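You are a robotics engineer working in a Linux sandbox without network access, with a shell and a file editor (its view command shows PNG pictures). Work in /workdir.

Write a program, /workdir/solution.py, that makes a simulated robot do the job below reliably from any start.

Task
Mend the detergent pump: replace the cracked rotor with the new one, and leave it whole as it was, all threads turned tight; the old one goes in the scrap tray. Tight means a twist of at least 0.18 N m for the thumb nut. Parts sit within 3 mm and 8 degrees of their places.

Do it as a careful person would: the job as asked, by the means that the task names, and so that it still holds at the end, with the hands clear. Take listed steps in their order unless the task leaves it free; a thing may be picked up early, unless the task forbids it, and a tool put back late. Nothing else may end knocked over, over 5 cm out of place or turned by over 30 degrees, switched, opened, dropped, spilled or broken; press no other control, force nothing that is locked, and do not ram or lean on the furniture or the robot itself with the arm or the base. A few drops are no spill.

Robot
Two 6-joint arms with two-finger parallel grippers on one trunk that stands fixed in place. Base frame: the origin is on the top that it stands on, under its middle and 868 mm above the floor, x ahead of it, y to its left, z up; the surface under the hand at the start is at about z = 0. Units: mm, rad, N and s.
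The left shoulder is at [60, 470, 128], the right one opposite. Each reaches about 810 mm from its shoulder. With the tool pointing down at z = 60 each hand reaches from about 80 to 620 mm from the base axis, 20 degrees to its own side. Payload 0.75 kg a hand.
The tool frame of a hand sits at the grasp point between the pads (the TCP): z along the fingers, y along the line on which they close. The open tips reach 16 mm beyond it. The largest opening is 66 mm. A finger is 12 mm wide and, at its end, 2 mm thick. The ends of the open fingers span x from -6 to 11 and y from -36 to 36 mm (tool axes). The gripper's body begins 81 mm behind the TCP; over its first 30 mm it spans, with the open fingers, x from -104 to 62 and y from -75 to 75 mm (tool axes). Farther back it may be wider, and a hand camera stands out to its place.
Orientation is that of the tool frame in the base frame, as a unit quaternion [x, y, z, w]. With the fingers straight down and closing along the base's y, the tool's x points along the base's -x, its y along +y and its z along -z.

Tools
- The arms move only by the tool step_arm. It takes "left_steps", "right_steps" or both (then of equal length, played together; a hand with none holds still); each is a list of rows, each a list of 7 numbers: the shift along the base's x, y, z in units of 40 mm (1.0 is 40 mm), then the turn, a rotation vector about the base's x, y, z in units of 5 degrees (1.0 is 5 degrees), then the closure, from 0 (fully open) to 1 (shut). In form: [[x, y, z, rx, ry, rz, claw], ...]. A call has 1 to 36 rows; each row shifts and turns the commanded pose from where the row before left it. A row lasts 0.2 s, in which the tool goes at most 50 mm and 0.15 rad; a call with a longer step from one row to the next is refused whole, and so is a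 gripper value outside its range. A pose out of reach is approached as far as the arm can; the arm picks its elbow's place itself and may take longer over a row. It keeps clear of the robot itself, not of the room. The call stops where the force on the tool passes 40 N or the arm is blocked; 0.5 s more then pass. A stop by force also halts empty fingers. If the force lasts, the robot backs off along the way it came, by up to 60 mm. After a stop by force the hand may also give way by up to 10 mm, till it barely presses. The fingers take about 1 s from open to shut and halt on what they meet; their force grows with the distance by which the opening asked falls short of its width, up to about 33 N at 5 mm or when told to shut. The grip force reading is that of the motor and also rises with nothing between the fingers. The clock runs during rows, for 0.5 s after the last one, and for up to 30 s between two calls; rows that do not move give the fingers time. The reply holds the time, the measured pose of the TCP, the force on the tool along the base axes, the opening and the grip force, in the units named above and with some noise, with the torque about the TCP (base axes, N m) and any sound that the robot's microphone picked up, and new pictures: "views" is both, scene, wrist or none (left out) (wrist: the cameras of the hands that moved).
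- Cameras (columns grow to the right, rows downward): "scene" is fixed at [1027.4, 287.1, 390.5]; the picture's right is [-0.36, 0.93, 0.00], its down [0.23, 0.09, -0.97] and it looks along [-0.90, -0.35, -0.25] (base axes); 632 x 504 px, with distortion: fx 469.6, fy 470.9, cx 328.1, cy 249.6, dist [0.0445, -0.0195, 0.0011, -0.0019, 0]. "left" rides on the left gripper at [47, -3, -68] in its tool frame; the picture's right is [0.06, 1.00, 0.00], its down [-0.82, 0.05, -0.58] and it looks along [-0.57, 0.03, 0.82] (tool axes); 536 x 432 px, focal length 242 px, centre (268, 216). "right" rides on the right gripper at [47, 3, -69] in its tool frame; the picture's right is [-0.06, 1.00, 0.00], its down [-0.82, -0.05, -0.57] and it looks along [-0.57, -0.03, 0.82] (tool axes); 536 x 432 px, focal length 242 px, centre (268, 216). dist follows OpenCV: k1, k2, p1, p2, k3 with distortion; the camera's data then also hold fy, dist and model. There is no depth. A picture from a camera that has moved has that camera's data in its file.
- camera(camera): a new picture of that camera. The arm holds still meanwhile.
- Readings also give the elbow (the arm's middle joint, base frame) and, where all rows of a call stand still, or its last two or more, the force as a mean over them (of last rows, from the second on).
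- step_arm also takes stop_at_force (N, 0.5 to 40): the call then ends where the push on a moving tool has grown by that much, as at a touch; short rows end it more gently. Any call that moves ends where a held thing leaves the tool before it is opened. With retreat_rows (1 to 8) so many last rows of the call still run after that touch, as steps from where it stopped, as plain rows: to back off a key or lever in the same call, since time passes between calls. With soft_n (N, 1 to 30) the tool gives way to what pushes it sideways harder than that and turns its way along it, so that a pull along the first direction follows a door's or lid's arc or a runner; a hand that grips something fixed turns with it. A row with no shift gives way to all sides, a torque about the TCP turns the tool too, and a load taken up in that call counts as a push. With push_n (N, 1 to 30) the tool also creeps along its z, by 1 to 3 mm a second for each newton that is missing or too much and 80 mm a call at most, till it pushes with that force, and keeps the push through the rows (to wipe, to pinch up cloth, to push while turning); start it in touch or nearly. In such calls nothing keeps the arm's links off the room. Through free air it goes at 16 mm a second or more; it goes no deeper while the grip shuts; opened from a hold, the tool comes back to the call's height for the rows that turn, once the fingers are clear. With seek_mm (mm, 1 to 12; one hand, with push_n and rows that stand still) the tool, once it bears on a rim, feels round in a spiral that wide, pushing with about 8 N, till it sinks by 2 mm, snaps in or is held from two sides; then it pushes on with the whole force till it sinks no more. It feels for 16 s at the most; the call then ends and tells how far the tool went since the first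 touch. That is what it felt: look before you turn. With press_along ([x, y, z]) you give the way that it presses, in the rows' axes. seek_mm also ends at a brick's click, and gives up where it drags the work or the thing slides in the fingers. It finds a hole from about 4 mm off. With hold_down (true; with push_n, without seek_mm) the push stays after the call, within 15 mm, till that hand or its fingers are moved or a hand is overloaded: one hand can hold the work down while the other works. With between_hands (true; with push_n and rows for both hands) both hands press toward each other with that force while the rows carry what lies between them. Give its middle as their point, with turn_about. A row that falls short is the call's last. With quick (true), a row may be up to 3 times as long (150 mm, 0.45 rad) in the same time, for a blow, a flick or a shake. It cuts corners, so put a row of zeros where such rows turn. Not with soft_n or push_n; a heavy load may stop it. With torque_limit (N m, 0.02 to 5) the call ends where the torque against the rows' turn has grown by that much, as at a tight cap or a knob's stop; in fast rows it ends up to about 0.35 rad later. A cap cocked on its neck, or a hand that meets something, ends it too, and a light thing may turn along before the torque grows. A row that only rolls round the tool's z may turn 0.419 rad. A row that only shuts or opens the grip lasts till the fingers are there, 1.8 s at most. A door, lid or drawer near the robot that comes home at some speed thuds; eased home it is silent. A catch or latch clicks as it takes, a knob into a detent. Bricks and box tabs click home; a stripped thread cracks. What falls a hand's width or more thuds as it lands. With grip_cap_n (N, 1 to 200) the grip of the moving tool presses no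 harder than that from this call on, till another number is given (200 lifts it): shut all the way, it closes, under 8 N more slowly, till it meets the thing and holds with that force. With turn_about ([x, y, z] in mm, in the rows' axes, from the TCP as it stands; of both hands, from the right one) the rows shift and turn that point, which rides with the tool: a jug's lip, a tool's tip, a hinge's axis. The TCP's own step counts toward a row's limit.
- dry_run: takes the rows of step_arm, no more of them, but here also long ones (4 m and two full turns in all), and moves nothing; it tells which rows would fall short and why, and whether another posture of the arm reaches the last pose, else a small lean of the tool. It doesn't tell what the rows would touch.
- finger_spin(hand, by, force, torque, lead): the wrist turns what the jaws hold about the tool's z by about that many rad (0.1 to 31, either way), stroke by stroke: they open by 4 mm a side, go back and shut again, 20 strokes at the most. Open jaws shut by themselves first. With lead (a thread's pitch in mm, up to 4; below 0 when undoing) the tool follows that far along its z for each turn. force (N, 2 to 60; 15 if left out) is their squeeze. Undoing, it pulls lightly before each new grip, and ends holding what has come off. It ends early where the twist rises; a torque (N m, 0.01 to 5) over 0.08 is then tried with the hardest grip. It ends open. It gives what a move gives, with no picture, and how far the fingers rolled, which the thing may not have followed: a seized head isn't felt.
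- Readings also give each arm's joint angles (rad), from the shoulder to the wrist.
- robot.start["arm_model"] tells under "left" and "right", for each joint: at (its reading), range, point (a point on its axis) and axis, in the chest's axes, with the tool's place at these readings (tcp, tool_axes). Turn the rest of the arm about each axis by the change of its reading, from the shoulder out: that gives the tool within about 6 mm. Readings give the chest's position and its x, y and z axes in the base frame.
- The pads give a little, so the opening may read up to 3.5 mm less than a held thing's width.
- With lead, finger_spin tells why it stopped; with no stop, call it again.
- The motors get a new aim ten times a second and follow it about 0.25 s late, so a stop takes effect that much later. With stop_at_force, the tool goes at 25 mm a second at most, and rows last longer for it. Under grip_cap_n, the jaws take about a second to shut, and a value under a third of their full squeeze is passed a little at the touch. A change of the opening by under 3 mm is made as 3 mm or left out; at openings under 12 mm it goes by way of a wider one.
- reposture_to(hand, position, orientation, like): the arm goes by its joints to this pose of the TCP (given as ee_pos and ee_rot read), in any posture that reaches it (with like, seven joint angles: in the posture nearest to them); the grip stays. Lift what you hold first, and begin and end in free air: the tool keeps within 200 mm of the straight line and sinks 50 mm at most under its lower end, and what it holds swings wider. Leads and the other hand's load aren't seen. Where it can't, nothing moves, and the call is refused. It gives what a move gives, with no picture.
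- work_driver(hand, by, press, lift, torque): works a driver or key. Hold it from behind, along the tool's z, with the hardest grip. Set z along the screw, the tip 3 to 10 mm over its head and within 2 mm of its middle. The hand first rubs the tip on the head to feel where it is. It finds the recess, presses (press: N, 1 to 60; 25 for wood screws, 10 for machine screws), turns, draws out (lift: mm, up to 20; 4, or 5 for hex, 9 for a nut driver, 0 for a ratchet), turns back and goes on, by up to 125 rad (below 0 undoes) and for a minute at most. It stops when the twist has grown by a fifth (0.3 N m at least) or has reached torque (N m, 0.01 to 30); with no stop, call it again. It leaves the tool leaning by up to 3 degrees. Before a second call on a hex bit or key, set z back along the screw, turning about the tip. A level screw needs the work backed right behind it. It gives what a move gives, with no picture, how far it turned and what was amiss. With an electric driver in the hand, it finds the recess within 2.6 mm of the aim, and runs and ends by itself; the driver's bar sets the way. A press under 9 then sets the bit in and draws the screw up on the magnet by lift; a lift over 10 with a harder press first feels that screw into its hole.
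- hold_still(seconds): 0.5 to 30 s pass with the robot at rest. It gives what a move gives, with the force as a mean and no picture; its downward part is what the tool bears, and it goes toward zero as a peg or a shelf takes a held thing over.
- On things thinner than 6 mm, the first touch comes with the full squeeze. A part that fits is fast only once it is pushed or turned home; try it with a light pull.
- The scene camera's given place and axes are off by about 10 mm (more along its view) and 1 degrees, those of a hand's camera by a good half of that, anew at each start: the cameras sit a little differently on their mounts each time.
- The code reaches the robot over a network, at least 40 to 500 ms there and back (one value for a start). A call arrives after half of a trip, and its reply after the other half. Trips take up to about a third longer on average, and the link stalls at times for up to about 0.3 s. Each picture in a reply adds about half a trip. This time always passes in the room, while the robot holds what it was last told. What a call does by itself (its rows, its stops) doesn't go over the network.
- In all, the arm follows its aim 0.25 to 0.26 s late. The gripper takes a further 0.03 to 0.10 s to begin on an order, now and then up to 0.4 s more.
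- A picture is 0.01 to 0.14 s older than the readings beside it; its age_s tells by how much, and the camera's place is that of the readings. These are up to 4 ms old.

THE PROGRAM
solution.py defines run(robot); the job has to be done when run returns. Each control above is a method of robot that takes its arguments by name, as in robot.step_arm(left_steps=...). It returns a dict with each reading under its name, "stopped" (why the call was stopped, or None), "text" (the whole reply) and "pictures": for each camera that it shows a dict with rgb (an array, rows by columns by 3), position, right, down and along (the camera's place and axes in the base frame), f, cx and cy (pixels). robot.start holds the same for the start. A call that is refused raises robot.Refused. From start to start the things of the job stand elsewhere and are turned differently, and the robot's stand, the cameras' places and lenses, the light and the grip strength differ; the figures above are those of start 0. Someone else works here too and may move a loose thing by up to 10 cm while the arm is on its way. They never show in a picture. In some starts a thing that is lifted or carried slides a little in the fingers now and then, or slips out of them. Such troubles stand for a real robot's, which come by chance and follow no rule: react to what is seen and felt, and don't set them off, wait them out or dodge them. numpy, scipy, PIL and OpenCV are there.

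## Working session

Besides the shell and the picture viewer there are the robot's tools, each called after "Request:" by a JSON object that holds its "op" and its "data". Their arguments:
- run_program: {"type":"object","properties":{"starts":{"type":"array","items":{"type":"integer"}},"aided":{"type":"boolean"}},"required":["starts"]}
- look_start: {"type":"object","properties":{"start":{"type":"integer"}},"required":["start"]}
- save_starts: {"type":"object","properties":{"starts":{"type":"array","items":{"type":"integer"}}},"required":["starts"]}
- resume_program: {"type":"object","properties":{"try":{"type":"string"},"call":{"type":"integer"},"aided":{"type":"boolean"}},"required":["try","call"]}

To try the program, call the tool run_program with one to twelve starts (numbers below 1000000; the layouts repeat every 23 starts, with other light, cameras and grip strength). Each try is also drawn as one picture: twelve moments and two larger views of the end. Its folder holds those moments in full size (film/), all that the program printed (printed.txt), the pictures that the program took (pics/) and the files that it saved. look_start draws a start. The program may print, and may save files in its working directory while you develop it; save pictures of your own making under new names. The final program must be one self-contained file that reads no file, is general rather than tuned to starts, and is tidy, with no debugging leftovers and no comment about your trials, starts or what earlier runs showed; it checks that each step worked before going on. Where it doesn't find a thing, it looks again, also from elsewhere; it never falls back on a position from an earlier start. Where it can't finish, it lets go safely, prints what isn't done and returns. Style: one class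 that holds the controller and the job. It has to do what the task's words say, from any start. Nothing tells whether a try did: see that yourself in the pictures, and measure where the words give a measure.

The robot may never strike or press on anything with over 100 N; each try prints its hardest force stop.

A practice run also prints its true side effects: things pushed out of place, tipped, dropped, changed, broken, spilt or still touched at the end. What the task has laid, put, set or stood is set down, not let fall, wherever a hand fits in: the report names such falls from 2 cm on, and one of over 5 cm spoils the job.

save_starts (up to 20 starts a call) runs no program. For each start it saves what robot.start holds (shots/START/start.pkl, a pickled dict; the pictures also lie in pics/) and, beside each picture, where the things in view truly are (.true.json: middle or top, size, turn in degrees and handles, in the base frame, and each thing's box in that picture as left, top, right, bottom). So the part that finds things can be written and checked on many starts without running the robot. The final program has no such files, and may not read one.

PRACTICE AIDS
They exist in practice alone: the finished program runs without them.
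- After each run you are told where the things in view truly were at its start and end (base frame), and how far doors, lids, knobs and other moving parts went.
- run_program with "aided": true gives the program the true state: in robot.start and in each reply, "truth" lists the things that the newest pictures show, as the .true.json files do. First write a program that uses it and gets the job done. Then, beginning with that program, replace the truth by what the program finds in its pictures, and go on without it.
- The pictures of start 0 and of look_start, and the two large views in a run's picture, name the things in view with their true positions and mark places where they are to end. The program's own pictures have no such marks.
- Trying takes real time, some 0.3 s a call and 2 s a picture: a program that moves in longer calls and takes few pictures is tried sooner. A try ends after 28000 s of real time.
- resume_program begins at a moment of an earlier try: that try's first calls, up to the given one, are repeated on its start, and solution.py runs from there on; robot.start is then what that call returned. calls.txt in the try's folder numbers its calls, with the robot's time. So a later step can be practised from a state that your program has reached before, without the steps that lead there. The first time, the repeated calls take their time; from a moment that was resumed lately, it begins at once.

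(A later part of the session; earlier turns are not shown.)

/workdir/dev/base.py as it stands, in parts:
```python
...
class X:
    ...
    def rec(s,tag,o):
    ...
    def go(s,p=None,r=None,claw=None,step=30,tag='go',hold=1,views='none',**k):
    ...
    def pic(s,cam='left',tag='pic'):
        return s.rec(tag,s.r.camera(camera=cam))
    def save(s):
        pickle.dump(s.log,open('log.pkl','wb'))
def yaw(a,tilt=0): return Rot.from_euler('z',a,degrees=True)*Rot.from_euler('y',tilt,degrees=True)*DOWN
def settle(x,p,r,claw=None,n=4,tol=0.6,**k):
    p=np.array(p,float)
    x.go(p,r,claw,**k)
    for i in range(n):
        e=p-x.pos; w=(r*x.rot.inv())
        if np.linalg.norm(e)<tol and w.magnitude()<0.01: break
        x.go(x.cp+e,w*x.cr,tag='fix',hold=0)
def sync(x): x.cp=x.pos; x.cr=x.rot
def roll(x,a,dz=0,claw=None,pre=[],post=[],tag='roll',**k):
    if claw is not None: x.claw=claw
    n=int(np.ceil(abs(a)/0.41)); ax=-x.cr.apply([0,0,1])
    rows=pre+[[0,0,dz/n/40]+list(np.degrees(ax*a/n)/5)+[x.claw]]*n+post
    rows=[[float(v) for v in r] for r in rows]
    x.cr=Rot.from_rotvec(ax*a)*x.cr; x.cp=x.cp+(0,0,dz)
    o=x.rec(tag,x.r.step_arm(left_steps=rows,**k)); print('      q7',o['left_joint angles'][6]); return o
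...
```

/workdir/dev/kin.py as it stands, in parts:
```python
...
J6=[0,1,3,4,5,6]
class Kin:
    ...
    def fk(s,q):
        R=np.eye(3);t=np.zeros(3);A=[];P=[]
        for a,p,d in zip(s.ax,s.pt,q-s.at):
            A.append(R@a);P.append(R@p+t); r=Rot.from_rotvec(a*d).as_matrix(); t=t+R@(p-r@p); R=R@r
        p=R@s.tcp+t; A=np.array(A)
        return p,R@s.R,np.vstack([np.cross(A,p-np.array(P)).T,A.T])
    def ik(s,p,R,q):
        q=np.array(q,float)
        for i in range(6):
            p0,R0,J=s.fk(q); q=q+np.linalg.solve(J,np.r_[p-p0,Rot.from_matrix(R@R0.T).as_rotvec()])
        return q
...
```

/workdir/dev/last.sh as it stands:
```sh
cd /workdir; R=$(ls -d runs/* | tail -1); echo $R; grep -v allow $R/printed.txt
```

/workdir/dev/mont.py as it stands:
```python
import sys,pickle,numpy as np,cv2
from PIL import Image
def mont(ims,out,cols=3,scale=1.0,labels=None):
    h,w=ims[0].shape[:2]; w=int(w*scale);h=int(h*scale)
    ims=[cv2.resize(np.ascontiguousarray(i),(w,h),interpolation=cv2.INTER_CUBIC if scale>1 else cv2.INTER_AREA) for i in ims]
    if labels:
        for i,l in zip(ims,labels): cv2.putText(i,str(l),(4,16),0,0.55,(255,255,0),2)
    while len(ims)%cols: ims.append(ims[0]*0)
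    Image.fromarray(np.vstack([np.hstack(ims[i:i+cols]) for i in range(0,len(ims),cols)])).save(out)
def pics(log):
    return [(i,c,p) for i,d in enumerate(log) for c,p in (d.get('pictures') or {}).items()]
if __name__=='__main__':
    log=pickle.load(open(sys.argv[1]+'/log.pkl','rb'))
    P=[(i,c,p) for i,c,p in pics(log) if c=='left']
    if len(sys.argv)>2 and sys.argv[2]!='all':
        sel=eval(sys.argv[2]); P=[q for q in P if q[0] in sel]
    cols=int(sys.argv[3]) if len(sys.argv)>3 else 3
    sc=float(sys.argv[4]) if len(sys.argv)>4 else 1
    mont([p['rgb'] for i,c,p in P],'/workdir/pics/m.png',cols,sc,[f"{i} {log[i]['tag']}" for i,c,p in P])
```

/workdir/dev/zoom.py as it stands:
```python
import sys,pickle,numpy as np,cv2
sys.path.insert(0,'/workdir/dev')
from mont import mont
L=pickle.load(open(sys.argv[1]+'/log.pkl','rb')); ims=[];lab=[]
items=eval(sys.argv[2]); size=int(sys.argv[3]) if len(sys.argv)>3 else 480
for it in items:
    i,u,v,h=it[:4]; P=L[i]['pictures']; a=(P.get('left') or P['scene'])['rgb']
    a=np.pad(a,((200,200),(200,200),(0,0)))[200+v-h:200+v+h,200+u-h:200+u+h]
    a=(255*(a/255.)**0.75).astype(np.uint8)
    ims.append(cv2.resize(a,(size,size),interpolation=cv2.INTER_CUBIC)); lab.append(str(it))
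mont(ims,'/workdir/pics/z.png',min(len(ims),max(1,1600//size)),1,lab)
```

```bash
cd /workdir; sh dev/last.sh | grep -v q7 | sed 's/rerr.*F /F /; s/stop None//' | awk '$1>=60 && $1<=110 && !/turns/ && !/back/' | cut -c1-150; python3 dev/mont.py runs/007_start4 "[46,49,51,55,62,81,91,101,129]" 3 0.8
```

```text
60 fix t 132.5 cmd [266.9 263.5  86.4] pos [269.8, 262.0, 96.6] F [0.1, -0.2, 1.1] T [0.02, 0.02, 0.03] w 43.0 0.2 
61 fix t 133.6 cmd [266.3 264.4  85.5] pos [269.8, 264.2, 94.2] F [0.3, -1.5, 1.3] T [0.04, 0.03, -0.02] w 43.0 0.1 
62 fix t 134.9 cmd [265.8 263.1  87. ] pos [269.4, 264.1, 94.0] F [1.5, 0.1, 0.7] T [-0.02, 0.03, -0.01] w 43.0 0.1 
64 roll t 139.7 cmd [265.8 263.1  87. ] pos [267.5, 260.4, 94.8] F [1.7, -4.2, 0.0] T [-0.2, 0.08, 0.07] w 24.7 22.2 
65 roll t 143.4 cmd [265.8 263.1  87.9] pos [267.1, 261.0, 95.2] F [0.2, -4.7, -0.4] T [-0.02, -0.18, -0.06] w 24.5 21.9 
66 pull t 144.7 cmd [265.8 263.1 101.9] pos [266.5, 261.9, 97.6] F [8.3, -6.3, -16.8] T [-0.28, 0.09, -0.02] w 25.4 24.6 
68 roll t 152.4 cmd [265.8 263.1  87.9] pos [264.2, 262.1, 94.1] F [0.1, -0.9, -0.6] T [-0.05, 0.02, -0.02] w 25.0 23.0 
69 roll t 156.2 cmd [265.8 263.1  88.8] pos [265.9, 263.7, 95.3] F [0.8, -2.4, -1.7] T [-0.09, 0.07, -0.06] w 24.8 23.1 
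70 pull t 157.4 cmd [265.8 263.1 102.8] pos [264.7, 265.4, 98.7] F [4.7, -4.3, -19.5] T [-0.13, 0.02, -0.09] w 24.8 22.0 
72 roll t 164.2 cmd [265.8 263.1  88.8] pos [264.0, 262.4, 95.9] F [-0.8, -2.8, 0.0] T [-0.15, 0.13, 0.01] w 25.0 22.6 
73 roll t 168.0 cmd [265.8 263.1  89.7] pos [266.2, 263.1, 96.6] F [1.1, -2.5, -1.9] T [-0.06, 0.15, -0.02] w 24.5 21.5 
74 pull t 169.2 cmd [265.8 263.1 103.7] pos [265.2, 265.0, 100.6] F [6.5, -6.4, -17.8] T [-0.14, 0.0, -0.05] w 24.8 22.0 
76 roll t 175.8 cmd [265.8 263.1  89.7] pos [264.9, 261.6, 98.1] F [-0.7, -2.1, -0.2] T [0.02, -0.06, 0.05] w 25.0 22.6 
77 roll t 179.8 cmd [265.8 263.1  90.6] pos [266.1, 262.8, 98.6] F [-0.1, -0.7, -0.2] T [-0.13, 0.27, -0.08] w 25.0 22.1 
78 pull t 181.0 cmd [265.8 263.1 104.6] pos [265.1, 264.6, 102.4] F [5.3, -5.4, -16.7] T [-0.11, -0.03, 0.0] w 25.2 22.8 
80 roll t 187.6 cmd [265.8 263.1  90.6] pos [265.0, 261.6, 99.0] F [0.2, -3.4, 0.4] T [-0.26, 0.04, 0.05] w 24.8 22.5 
81 roll t 191.5 cmd [265.8 263.1  91.5] pos [266.3, 262.7, 99.7] F [1.3, -1.9, -0.3] T [-0.11, 0.19, -0.05] w 24.7 21.8 
82 pull t 192.7 cmd [265.8 263.1 105.5] pos [265.0, 264.8, 104.1] F [4.6, -5.0, -17.9] T [-0.16, 0.03, -0.01] w 25.0 22.7 
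85 roll t 201.1 cmd [265.8 263.1  91.5] pos [264.3, 261.9, 100.1] F [-0.6, -0.8, 2.4] T [-0.02, 0.0, 0.04] w 24.7 22.8 
86 roll t 204.9 cmd [265.8 263.1  92.4] pos [265.7, 263.6, 101.0] F [0.3, -2.0, -0.1] T [-0.08, 0.25, -0.04] w 24.7 22.2 
87 pull t 206.1 cmd [265.8 263.1 106.4] pos [265.1, 264.8, 103.9] F [5.8, -4.8, -18.5] T [-0.12, -0.04, 0.0] w 24.8 22.8 
90 roll t 214.4 cmd [265.8 263.1  92.4] pos [264.0, 262.0, 100.9] F [-1.8, -0.7, 0.5] T [-0.18, 0.05, 0.0] w 25.0 22.2 
91 roll t 218.2 cmd [265.8 263.1  93.3] pos [265.5, 263.8, 101.9] F [0.3, -1.7, 0.1] T [-0.16, 0.24, -0.04] w 24.8 22.5 
92 pull t 219.4 cmd [265.8 263.1 107.3] pos [264.9, 265.3, 106.0] F [2.4, -3.3, -18.0] T [-0.1, -0.05, 0.02] w 24.8 21.6 
95 roll t 226.8 cmd [265.8 263.1  93.3] pos [264.9, 261.7, 102.8] F [-0.7, -1.5, 0.3] T [-0.06, -0.01, 0.02] w 24.7 21.9 
96 roll t 230.6 cmd [265.8 263.1  94.2] pos [265.9, 263.1, 103.3] F [1.3, -3.0, -2.1] T [-0.15, 0.15, -0.02] w 24.5 22.5 
97 pull t 231.8 cmd [265.8 263.1 108.2] pos [265.0, 264.9, 107.5] F [5.4, -5.9, -17.4] T [-0.14, -0.04, -0.01] w 24.8 23.3 
100 roll t 240.1 cmd [265.8 263.1  94.2] pos [263.7, 262.2, 103.9] F [0.3, -3.0, -0.3] T [-0.18, 0.15, 0.0] w 25.0 23.0 
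101 roll t 243.9 cmd [265.8 263.1  95.1] pos [265.6, 264.0, 104.7] F [0.3, -2.1, -2.7] T [-0.1, 0.11, -0.05] w 25.0 22.8 
102 pull t 245.1 cmd [265.8 263.1 109.1] pos [264.7, 265.7, 110.3] F [4.4, -2.2, -17.2] T [-0.09, -0.06, 0.02] w 25.4 23.4 
104 go t 246.9 cmd [265.8 263.1 134.1] pos [263.3, 265.3, 122.0] F [-0.8, 0.4, -1.4] T [-0.05, -0.02, -0.06] w 0.0 0.1 stop stopped in row 1 (left han
105 roll t 249.0 cmd [265.8 263.1 134.1] pos [263.7, 263.7, 121.1] F [0.8, -2.4, 0.0] T [0.01, -0.04, 0.04] w 0.0 0.0 
106 go t 250.4 cmd [265.8 263.1 134.1] pos [263.9, 262.9, 121.0] F [1.4, -1.4, 0.8] T [0.03, -0.02, 0.04] w 0.0 0.1 
108 go t 253.2 cmd [369.2 210.9 131.7] pos [361.8, 213.2, 120.1] F [-0.9, 1.3, -0.4] T [0.04, -0.05, 0.04] w 0.0 0.0 
109 go t 255.2 cmd [369.2 210.9  36.7] pos [365.8, 211.0, 28.1] F [-0.5, -1.1, 1.1] T [0.01, 0.02, 0.01] w 0.0 0.0 
```

View /workdir/pics/m.png

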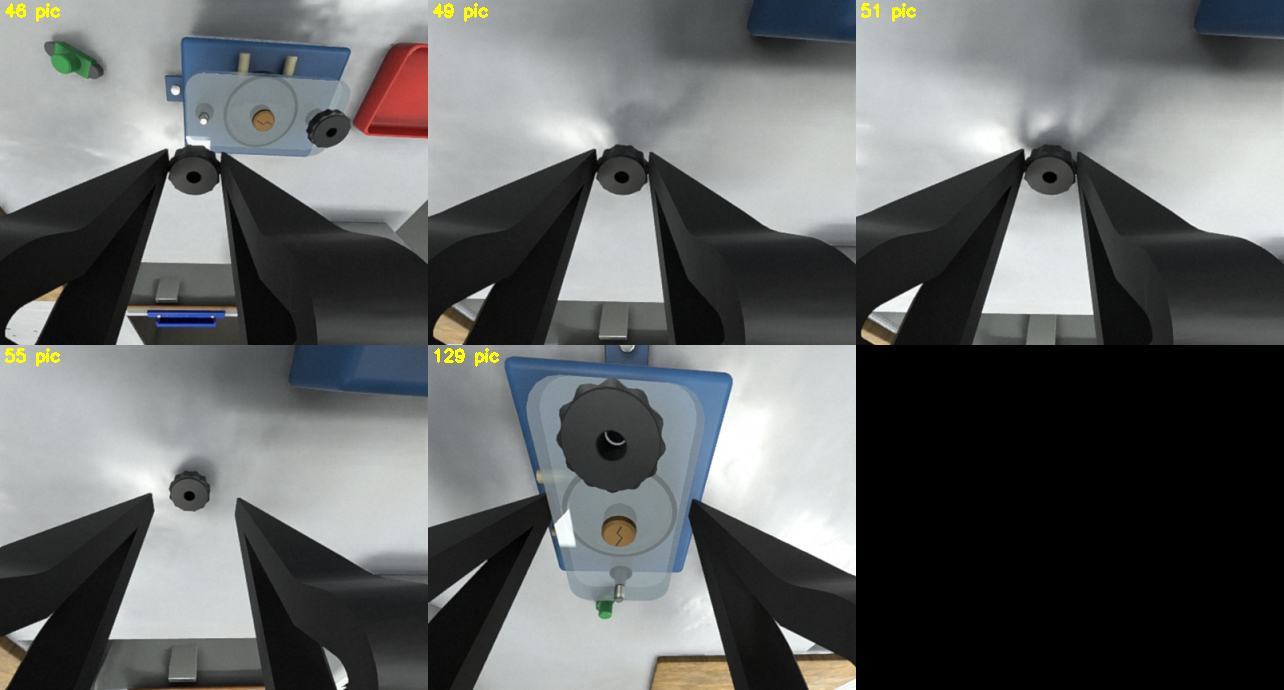

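```bash
cd /workdir; python3 - <<'E'
import pickle
L=pickle.load(open('runs/007_start4/log.pkl','rb')); d=L[101]
open('dev/e5.py','w').write(f'''
def run(robot):
    x=X(robot); x.cp=np.array({d['cp'].tolist()}); x.cr=Rot.from_quat({d['cr'].tolist()}); x.claw=1
'''+'''
    try:
        E=np.array([0.75,-0.9,-1.7]); Q=Rot.from_rotvec([1.87,.53,-.45],degrees=True).inv()
        P=np.array([270,220,0.])-E; R0=Q*yaw(0)
        op=1-44/66
        x.go(x.cp+(2,-1,-3),claw=op); x.pic()
        for k in range(4):
            q7=x.last['left_joint angles'][6]
            roll(x,-2.85-q7,claw=op,pre=[[0]*6+[op]]); x.pic(); x.go(claw=1,hold=0)
            q7=x.last['left_joint angles'][6]
            roll(x,2.85-q7,dz=0.9,claw=1)
            o=x.go(x.cp+(0,0,11),tag='pull',hold=0)
            if o['left_contact_force'][2]>-6: break
            x.go(x.cp-(0,0,11),tag='back',hold=0)
        x.go(x.cp+(0,0,25)); q7=x.last['left_joint angles'][6]; roll(x,0.9-q7); x.go(r=R0); x.pic()
        T=P+(100,-10,0)
        x.go(T+(0,0,130)); x.go(T+(0,0,35))
        x.go(T+(0,0,5),stop_at_force=5,hold=0,tag='down')
        x.go(claw=1-40/66,hold=0); sync(x)
        x.go(T+(0,0,135))
        R1=Q*yaw(-90)
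        x.go(P+(0,0,130),R1,claw=0); x.pic()
        settle(x,P+(0,0,100),R1,n=2); x.pic()
        settle(x,P+(0,0,78),R1,n=3); x.pic()
        x.go(claw=1); x.pic()
        x.go(x.cp+(0,0,18)); x.pic()
        x.go(x.cp+(0,0,15)); x.pic()
        x.go(x.cp+(0,0,25)); x.pic()
        T=P+(-110,-30,0)
        x.go(T+(0,0,135)); x.pic(); x.go(T+(0,0,35)); x.pic()
        x.go(T+(0,0,5),stop_at_force=5,hold=0,tag='down'); x.pic()
        x.go(claw=0,hold=0); sync(x); x.pic()
        x.go(T+(0,0,60)); x.pic()
        x.go(T+(0,0,135)); x.pic()
        x.go(P+(0,0,130),R1); x.pic()
        x.go(P+(0,0,130),R0,claw=0.5); x.pic()
        settle(x,P+(0,0,100),R0,n=2); x.pic()
        settle(x,P+(0,0,83),R0,n=3); x.pic()
        x.go(claw=1); x.pic()
        x.go(x.cp+(0,0,18)); x.pic()
        x.go(x.cp+(0,0,15)); x.pic()
        x.go(x.cp+(0,0,25)); x.pic()
        x.go(x.cp+(40,0,0)); x.pic()
        x.go(r=R1); x.pic()
        x.go(r=Q*yaw(-180)); x.pic()
        x.pic('scene')
    finally: x.save()
''')
E
cat dev/base.py dev/e5.py > solution.py; sed -n 100,103p runs/007_start4/calls.txt
```

```text
100 240.1 s step_arm
101 243.9 s step_arm
102 245.1 s step_arm
103 245.6 s camera
```

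Request:
{"op": "resume_program", "data": {"try": "007_start4", "call": 101, "aided": true}}

```text
start 4: the program ran to its end; ended at 354 s after 75 calls; force stops 0; side effects: worn rotor is still touched; picture: runs/008_start4/film.png
truly, at the start (base frame, mm): new rotor middle [250.0, 60.0, 14.0], turned -118.0 degrees; pump cover middle [270.0, 220.0, 69.0], turned -90.0 degrees; thumb nut middle [270.0, 262.0, 82.0], turned -90.0 degrees; thumb nut middle [270.0, 178.0, 82.0], turned -90.0 degrees; cracked rotor middle [270.0, 220.0, 64.0], turned -90.0 degrees; scrap tray top [260.0, 390.0, 4.0], turned -90.0 degrees; scrap tray middle [260.0, 390.0, 13.0], turned -90.0 degrees; belt switch middle [509.0, 385.0, 73.0], turned to 0.0 degrees (shut 0.0, open 50.0); large wooden board middle [554.0, -413.0, 6.0], turned -90.0 degrees; main switch middle [509.0, 446.0, 73.0], turned to 0.0 degrees (shut 0.0, open 90.0); green wash button middle [509.0, 329.0, 68.0], slid to -0.0 (shut 0.0, open 4.0); red stop button middle [509.0, 287.0, 68.0], slid to -0.0 (shut 0.0, open 4.0); fork middle [540.0, -271.0, 25.0], turned 68.0 degrees; fork middle [591.0, -252.0, 22.0], turned 144.0 degrees
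truly, at the end (base frame, mm): new rotor middle [250.0, 60.0, 14.0], turned -118.0 degrees; pump cover middle [162.0, 189.0, 5.0], turned -91.0 degrees; thumb nut middle [369.0, 210.0, 8.0], turned 83.0 degrees; thumb nut middle [372.0, 111.0, 8.0], turned -92.0 degrees; cracked rotor middle [310.0, 227.0, 121.0], turned 91.0 degrees; scrap tray top [260.0, 390.0, 4.0], turned -90.0 degrees; scrap tray middle [260.0, 390.0, 13.0], turned -90.0 degrees; red stop button middle [509.0, 287.0, 68.0], slid to -0.0 (shut 0.0, open 4.0); green wash button middle [509.0, 329.0, 68.0], slid to -0.0 (shut 0.0, open 4.0); large wooden board middle [554.0, -413.0, 6.0], turned -90.0 degrees; fork middle [540.0, -271.0, 25.0], turned 68.0 degrees; fork middle [591.0, -252.0, 22.0], turned 144.0 degrees
truly, parts that move: belt switch turns from 0 (shut) to 50 (open) degrees: 0 at the start, 0 to 0 on the way, 0 at the end; main switch turns from 0 (shut) to 90 (open) degrees: 0 at the start, 0 to 0 on the way, 0 at the end; green wash button slides from 0 (shut) to 4 (open) mm: -0 at the start, -0 to -0 on the way, -0 at the end; red stop button slides from 0 (shut) to 4 (open) mm: -0 at the start, -0 to -0 on the way, -0 at the end
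stop None
     ["left joints allow a turn about the tool's z of: [3.84, -2.094]"]
56 go t 327.8 cmd [269.2 220.9  84.7] pos [266.4, 217.6, 87.8] rerr [ 0.4 -0.4  0.1] F [1.0, 0.0, 1.0] T [0.03, 0.04, -0.02] w 32.6 0.0 stop None
     ["left joints allow a turn about the tool's z of: [3.84, -2.094]"]
57 fix t 329.0 cmd [272.1 224.2  81.6] pos [267.4, 218.8, 83.6] rerr [ 0.4 -0.5  0.1] F [0.4, -0.4, 1.5] T [0.0, -0.01, 0.04] w 32.6 0.0 stop None
     ["left joints allow a turn about the tool's z of: [3.84, -2.094]"]
58 fix t 330.2 cmd [274.  226.3  82.7] pos [269.2, 220.9, 82.9] rerr [ 0.2 -0.5  0.1] F [0.9, -0.9, 1.5] T [0.0, -0.02, 0.05] w 32.6 0.0 stop None
     ["left joints allow a turn about the tool's z of: [3.84, -2.094]"]
59 fix t 331.4 cmd [274.  226.3  84.5] pos [268.4, 222.1, 82.6] rerr [ 0.3 -0.2  0.2] F [0.6, -1.2, -0.2] T [-0.05, -0.02, 0.01] w 32.6 0.1 stop None
     ["left joints allow a turn about the tool's z of: [3.84, -2.094]"]
61 go t 334.8 cmd [274.  226.3  84.5] pos [267.0, 219.7, 83.4] rerr [0.  0.1 0. ] F [-1.5, -3.9, 0.5] T [-0.17, -0.03, 0.05] w 13.9 19.7 stop None
     ["left joints allow a turn about the tool's z of: [3.84, -2.094]"]
63 go t 336.9 cmd [274.  226.3 102.5] pos [265.7, 223.0, 96.1] rerr [ 0.9  0.5 -0.3] F [0.4, -1.4, -0.1] T [-0.08, 0.0, 0.03] w 13.9 20.1 stop None
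     ["left joints allow a turn about the tool's z of: [3.84, -2.094]"]
65 go t 339.1 cmd [274.  226.3 117.5] pos [266.3, 225.0, 109.8] rerr [ 1.6  0.9 -0.2] F [0.1, 0.0, -1.4] T [-0.05, 0.01, -0.02] w 13.9 19.6 stop None
     ["left joints allow a turn about the tool's z of: [3.84, -2.094]"]
67 go t 341.3 cmd [274.  226.3 142.5] pos [266.7, 225.8, 133.4] rerr [ 1.6  0.9 -0.1] F [0.1, 0.1, -2.0] T [-0.06, 0.01, 0.07] w 13.9 19.8 stop None
     ["left joints allow a turn about the tool's z of: [3.84, -2.094]"]
69 go t 343.7 cmd [314.  226.3 142.5] pos [306.6, 226.9, 137.7] rerr [0.9 0.3 0. ] F [-1.1, 1.3, -0.9] T [-0.01, -0.04, 0.02] w 13.9 19.5 stop None
     ["left joints allow a turn about the tool's z of: [3.665, -2.269]"]
71 go t 348.0 cmd [314.  226.3 142.5] pos [307.1, 225.1, 139.2] rerr [0.4 1.  0. ] F [-1.1, 1.3, -0.7] T [0.02, 0.0, 0.01] w 13.9 19.0 stop None
     ["left joints allow a turn about the tool's z of: [2.094, -3.84]"]
73 go t 352.4 cmd [314.  226.3 142.5] pos [308.0, 225.3, 139.1] rerr [0.9 1.8 0.2] F [-1.6, 2.1, -0.6] T [-0.06, 0.02, 0.06] w 13.9 19.6 stop None
     ["left joints allow a turn about the tool's z of: [0.524, -5.411]"]
```

```bash
cd /workdir; sh dev/last.sh | grep -v q7 | grep -v fix| sed 's/rerr.*F /F /; s/stop None//; s/T \[.*\] w/w/' | cut -c1-130
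```

```text
runs/008_start4
0 start t 243.9 cmd [265.4 264.  104.8] pos [265.4, 264.0, 104.8] F [0.8, -3.3, -3.7] w 25.0 22.7 
1 go t 245.3 cmd [267.8 262.1  92.1] pos [266.7, 265.0, 103.5] F [-2.0, 1.4, 0.3] w 43.9 0.1 
3 roll t 250.1 cmd [267.8 262.1  92.1] pos [267.6, 265.6, 102.1] F [0.0, 0.9, -0.2] w 43.9 0.1 
5 go t 252.9 cmd [267.8 262.1  92.1] pos [265.2, 261.5, 102.1] F [-0.5, -0.9, 0.5] w 25.0 22.4 
6 roll t 256.8 cmd [267.8 262.1  93. ] pos [266.3, 262.8, 103.5] F [-1.6, -0.1, -0.7] w 24.8 22.8 
7 pull t 258.0 cmd [267.8 262.1 104. ] pos [265.1, 264.6, 109.1] F [0.4, 0.7, -1.0] w 24.8 22.3 
8 go t 259.4 cmd [267.8 262.1 129. ] pos [265.1, 265.1, 133.5] F [-0.5, -0.4, -1.5] w 24.8 22.3 
9 roll t 261.5 cmd [267.8 262.1 129. ] pos [268.4, 262.2, 138.3] F [1.6, -0.9, -0.3] w 24.8 22.7 
10 go t 263.0 cmd [267.8 262.1 129. ] pos [269.2, 261.4, 139.2] F [0.8, -0.5, 0.2] w 24.8 22.5 
12 go t 265.7 cmd [369.2 210.9 131.7] pos [368.0, 211.7, 139.0] F [-2.4, 0.7, -0.9] w 24.8 22.7 
13 go t 267.7 cmd [369.2 210.9  36.7] pos [371.9, 208.6, 50.8] F [0.0, -0.7, 1.1] w 24.8 23.2 
14 down t 269.9 cmd [369.2 210.9   6.7] pos [371.5, 209.1, 22.6] F [-1.4, 0.9, 5.8] w 24.8 22.1 
15 go t 271.8 cmd [369.2 210.9   6.7] pos [371.7, 209.1, 22.7] F [0.7, 0.0, 0.0] w 40.0 0.1 
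16 go t 273.9 cmd [369.2 210.9 136.7] pos [364.4, 215.4, 120.8] F [0.2, -0.4, -2.3] w 40.0 0.1 
17 go t 277.5 cmd [269.2 220.9 131.7] pos [272.2, 223.9, 124.4] F [1.8, -1.8, 0.5] w 65.9 0.1 
19 go t 279.6 cmd [269.2 220.9 101.7] pos [271.6, 224.3, 100.1] F [0.3, 0.0, 1.4] w 65.9 0.1 
23 go t 284.4 cmd [269.2 220.9  79.7] pos [268.8, 221.7, 78.3] F [-0.1, -0.6, 1.0] w 65.9 0.1 
28 go t 290.9 cmd [271.2 216.8  85.5] pos [267.7, 221.9, 77.8] F [0.4, 1.5, -0.2] w 55.6 23.1 
30 go t 293.2 cmd [271.2 216.8 103.5] pos [267.7, 223.1, 92.1] F [1.4, -0.9, -3.6] w 55.4 21.8 
32 go t 295.4 cmd [271.2 216.8 118.5] pos [267.4, 223.6, 104.7] F [1.1, -0.4, -2.3] w 55.4 22.5 
34 go t 297.5 cmd [271.2 216.8 143.5] pos [268.0, 222.7, 130.3] F [-0.3, 0.3, -2.1] w 55.4 22.2 
36 go t 300.4 cmd [159.2 190.9 136.7] pos [158.2, 193.4, 131.4] F [2.5, -2.3, 0.5] w 55.4 22.3 
38 go t 303.2 cmd [159.2 190.9  36.7] pos [158.2, 192.2, 36.7] F [1.1, -1.0, 0.8] w 55.4 21.8 
40 down t 306.2 cmd [159.2 190.9   6.7] pos [158.1, 192.1, 19.2] F [-0.5, -0.3, 4.9] w 55.4 22.2 stop stopped in row 2 (left hand)
42 go t 308.8 cmd [159.2 190.9   6.7] pos [161.5, 191.9, 19.7] F [3.6, 0.7, 1.2] w 65.2 0.1 
44 go t 311.3 cmd [159.2 190.9  61.7] pos [155.8, 195.4, 54.7] F [0.2, 0.3, -1.6] w 65.5 0.1 
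46 go t 313.9 cmd [159.2 190.9 136.7] pos [156.6, 192.7, 129.2] F [-0.2, 0.4, -1.6] w 65.5 0.0 
48 go t 316.6 cmd [269.2 220.9 131.7] pos [263.5, 222.6, 129.8] F [-1.4, 2.0, -0.8] w 65.5 0.0 
50 go t 321.0 cmd [269.2 220.9 131.7] pos [266.0, 221.6, 129.5] F [-0.2, 1.0, 0.0] w 32.6 0.0 
52 go t 323.1 cmd [269.2 220.9 101.7] pos [266.8, 219.0, 105.1] F [0.5, 0.1, 1.4] w 32.6 0.0 
56 go t 327.8 cmd [269.2 220.9  84.7] pos [266.4, 217.6, 87.8] F [1.0, 0.0, 1.0] w 32.6 0.0 
61 go t 334.8 cmd [274.  226.3  84.5] pos [267.0, 219.7, 83.4] F [-1.5, -3.9, 0.5] w 13.9 19.7 
63 go t 336.9 cmd [274.  226.3 102.5] pos [265.7, 223.0, 96.1] F [0.4, -1.4, -0.1] w 13.9 20.1 
65 go t 339.1 cmd [274.  226.3 117.5] pos [266.3, 225.0, 109.8] F [0.1, 0.0, -1.4] w 13.9 19.6 
67 go t 341.3 cmd [274.  226.3 142.5] pos [266.7, 225.8, 133.4] F [0.1, 0.1, -2.0] w 13.9 19.8 
69 go t 343.7 cmd [314.  226.3 142.5] pos [306.6, 226.9, 137.7] F [-1.1, 1.3, -0.9] w 13.9 19.5 
71 go t 348.0 cmd [314.  226.3 142.5] pos [307.1, 225.1, 139.2] F [-1.1, 1.3, -0.7] w 13.9 19.0 
73 go t 352.4 cmd [314.  226.3 142.5] pos [308.0, 225.3, 139.1] F [-1.6, 2.1, -0.6] w 13.9 19.6 
```

```bash
cd /workdir; python3 dev/mont.py runs/008_start4 "[18,29,33,35,37,45,49,51,60,66,70,72]" 3 1
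```

```text
(no output)
```

View /workdir/pics/m.png

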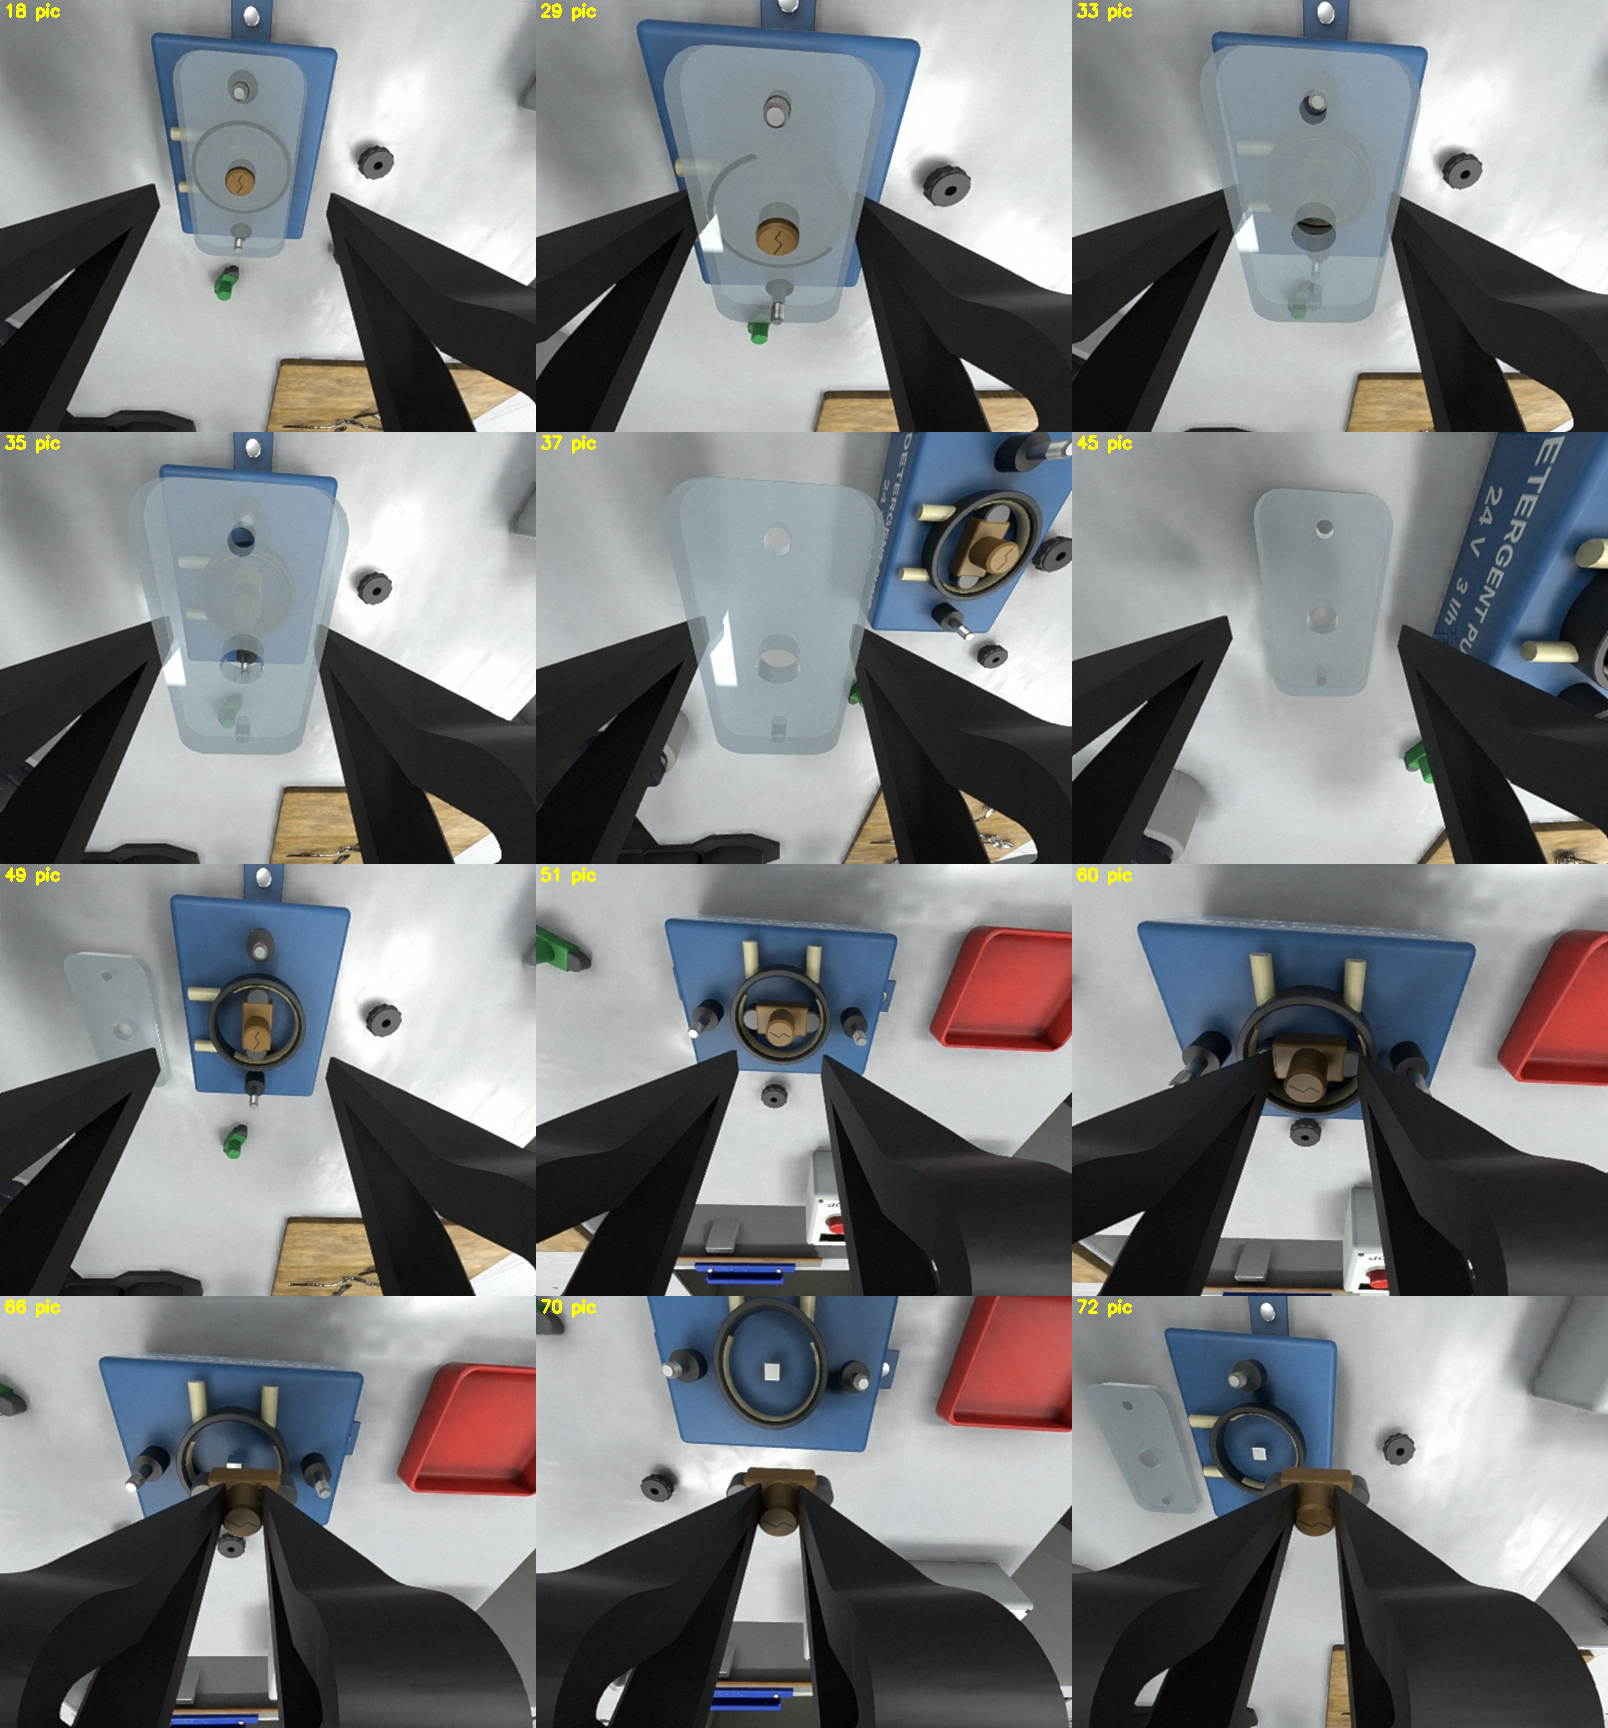

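```bash
cd /workdir; python3 dev/zoom.py runs/008_start4 "[(70,232,80,80),(72,185,125,80),(66,180,170,70)]" 520
```

```text
(no output)
```

View /workdir/pics/z.png

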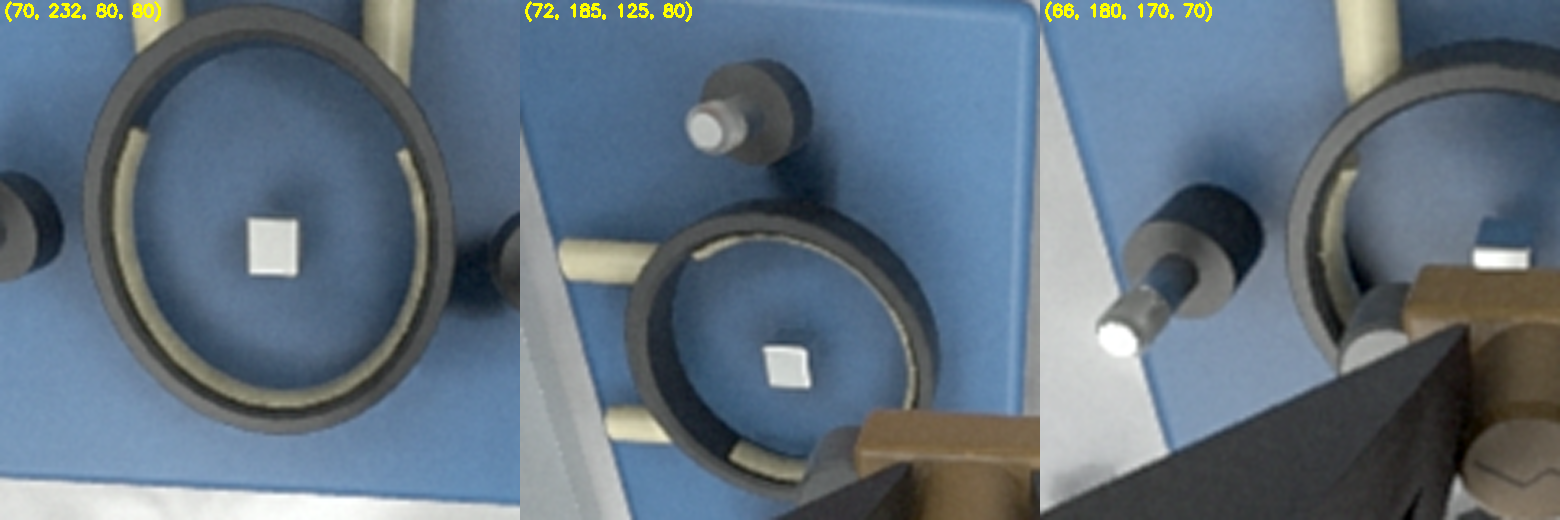

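```bash
cd /workdir; sed -n '1,/^if __name__/p' dev/kin.py | head -n -1 > dev/kin_core.py; cat > dev/e6.py <<'E'
def run(robot):
    x=X(robot); K=Kin(robot.start)
    try:
        P=np.array(x.truth['pump cover']['centre']); P[2]=0
        def at(a,z,f=0,s=0,t=0):
            r=yaw(a,t); x.go(P+(0,0,z)+Rot.from_euler('z',a,degrees=True).apply([f,s,0]),r,step=45,hold=1); x.pic()
        at(0,260,50); at(0,150,10); at(45,150,10); at(90,150,10); at(-90,150,10); at(-135,150,10); at(-180,150,10)
        at(-180,130,-80); at(-90,130,-90);at(-90,130,0,70); at(0,130,-70); at(0,130,10,-70); at(0,120,0,0)
        x.go(claw=0.6); x.pic()
        x.go(P+(0,0,130))
        q=K.ik(x.cp,x.cr.as_matrix(),np.array(x.last['left_joint angles'])[J6]); p0,R0,_=K.fk(q)
        for d in [1]*6+[-1]*12+[1]*10:
            q=q+d*0.005; p,R,_=K.fk(q); x.go(p,Rot.from_matrix(R),hold=0,tag='sweep')
        rng=np.random.default_rng(0)
        for k in range(6):
            q=K.ik(P+(0,0,140)+rng.uniform(-20,20,3),yaw(0).as_matrix(),q); p,R,_=K.fk(q); x.go(p,Rot.from_matrix(R),hold=0,tag='jump')
            rows=[]; pp,RR=p,R
            amps=[[20,20,-16,-16,12,12,-8,-8,4,4,0],[24,-21,18,-15,12,-9,6,-3,0]][k%2]
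            for a in amps:
                p1,R1,_=K.fk(q+a*0.001*np.array([.7,1,-1,1,.7,1])); rows.append([float(v) for v in np.r_[(p1-pp)/40,Rot.from_matrix(R1@RR.T).as_rotvec(degrees=True)/5,x.claw]]); pp,RR=p1,R1
            x.rec('dither',robot.step_arm(left_steps=rows))
    finally: x.save()
E
cat dev/base.py dev/kin_core.py dev/e6.py > solution.py
```

```text
(no output)
```

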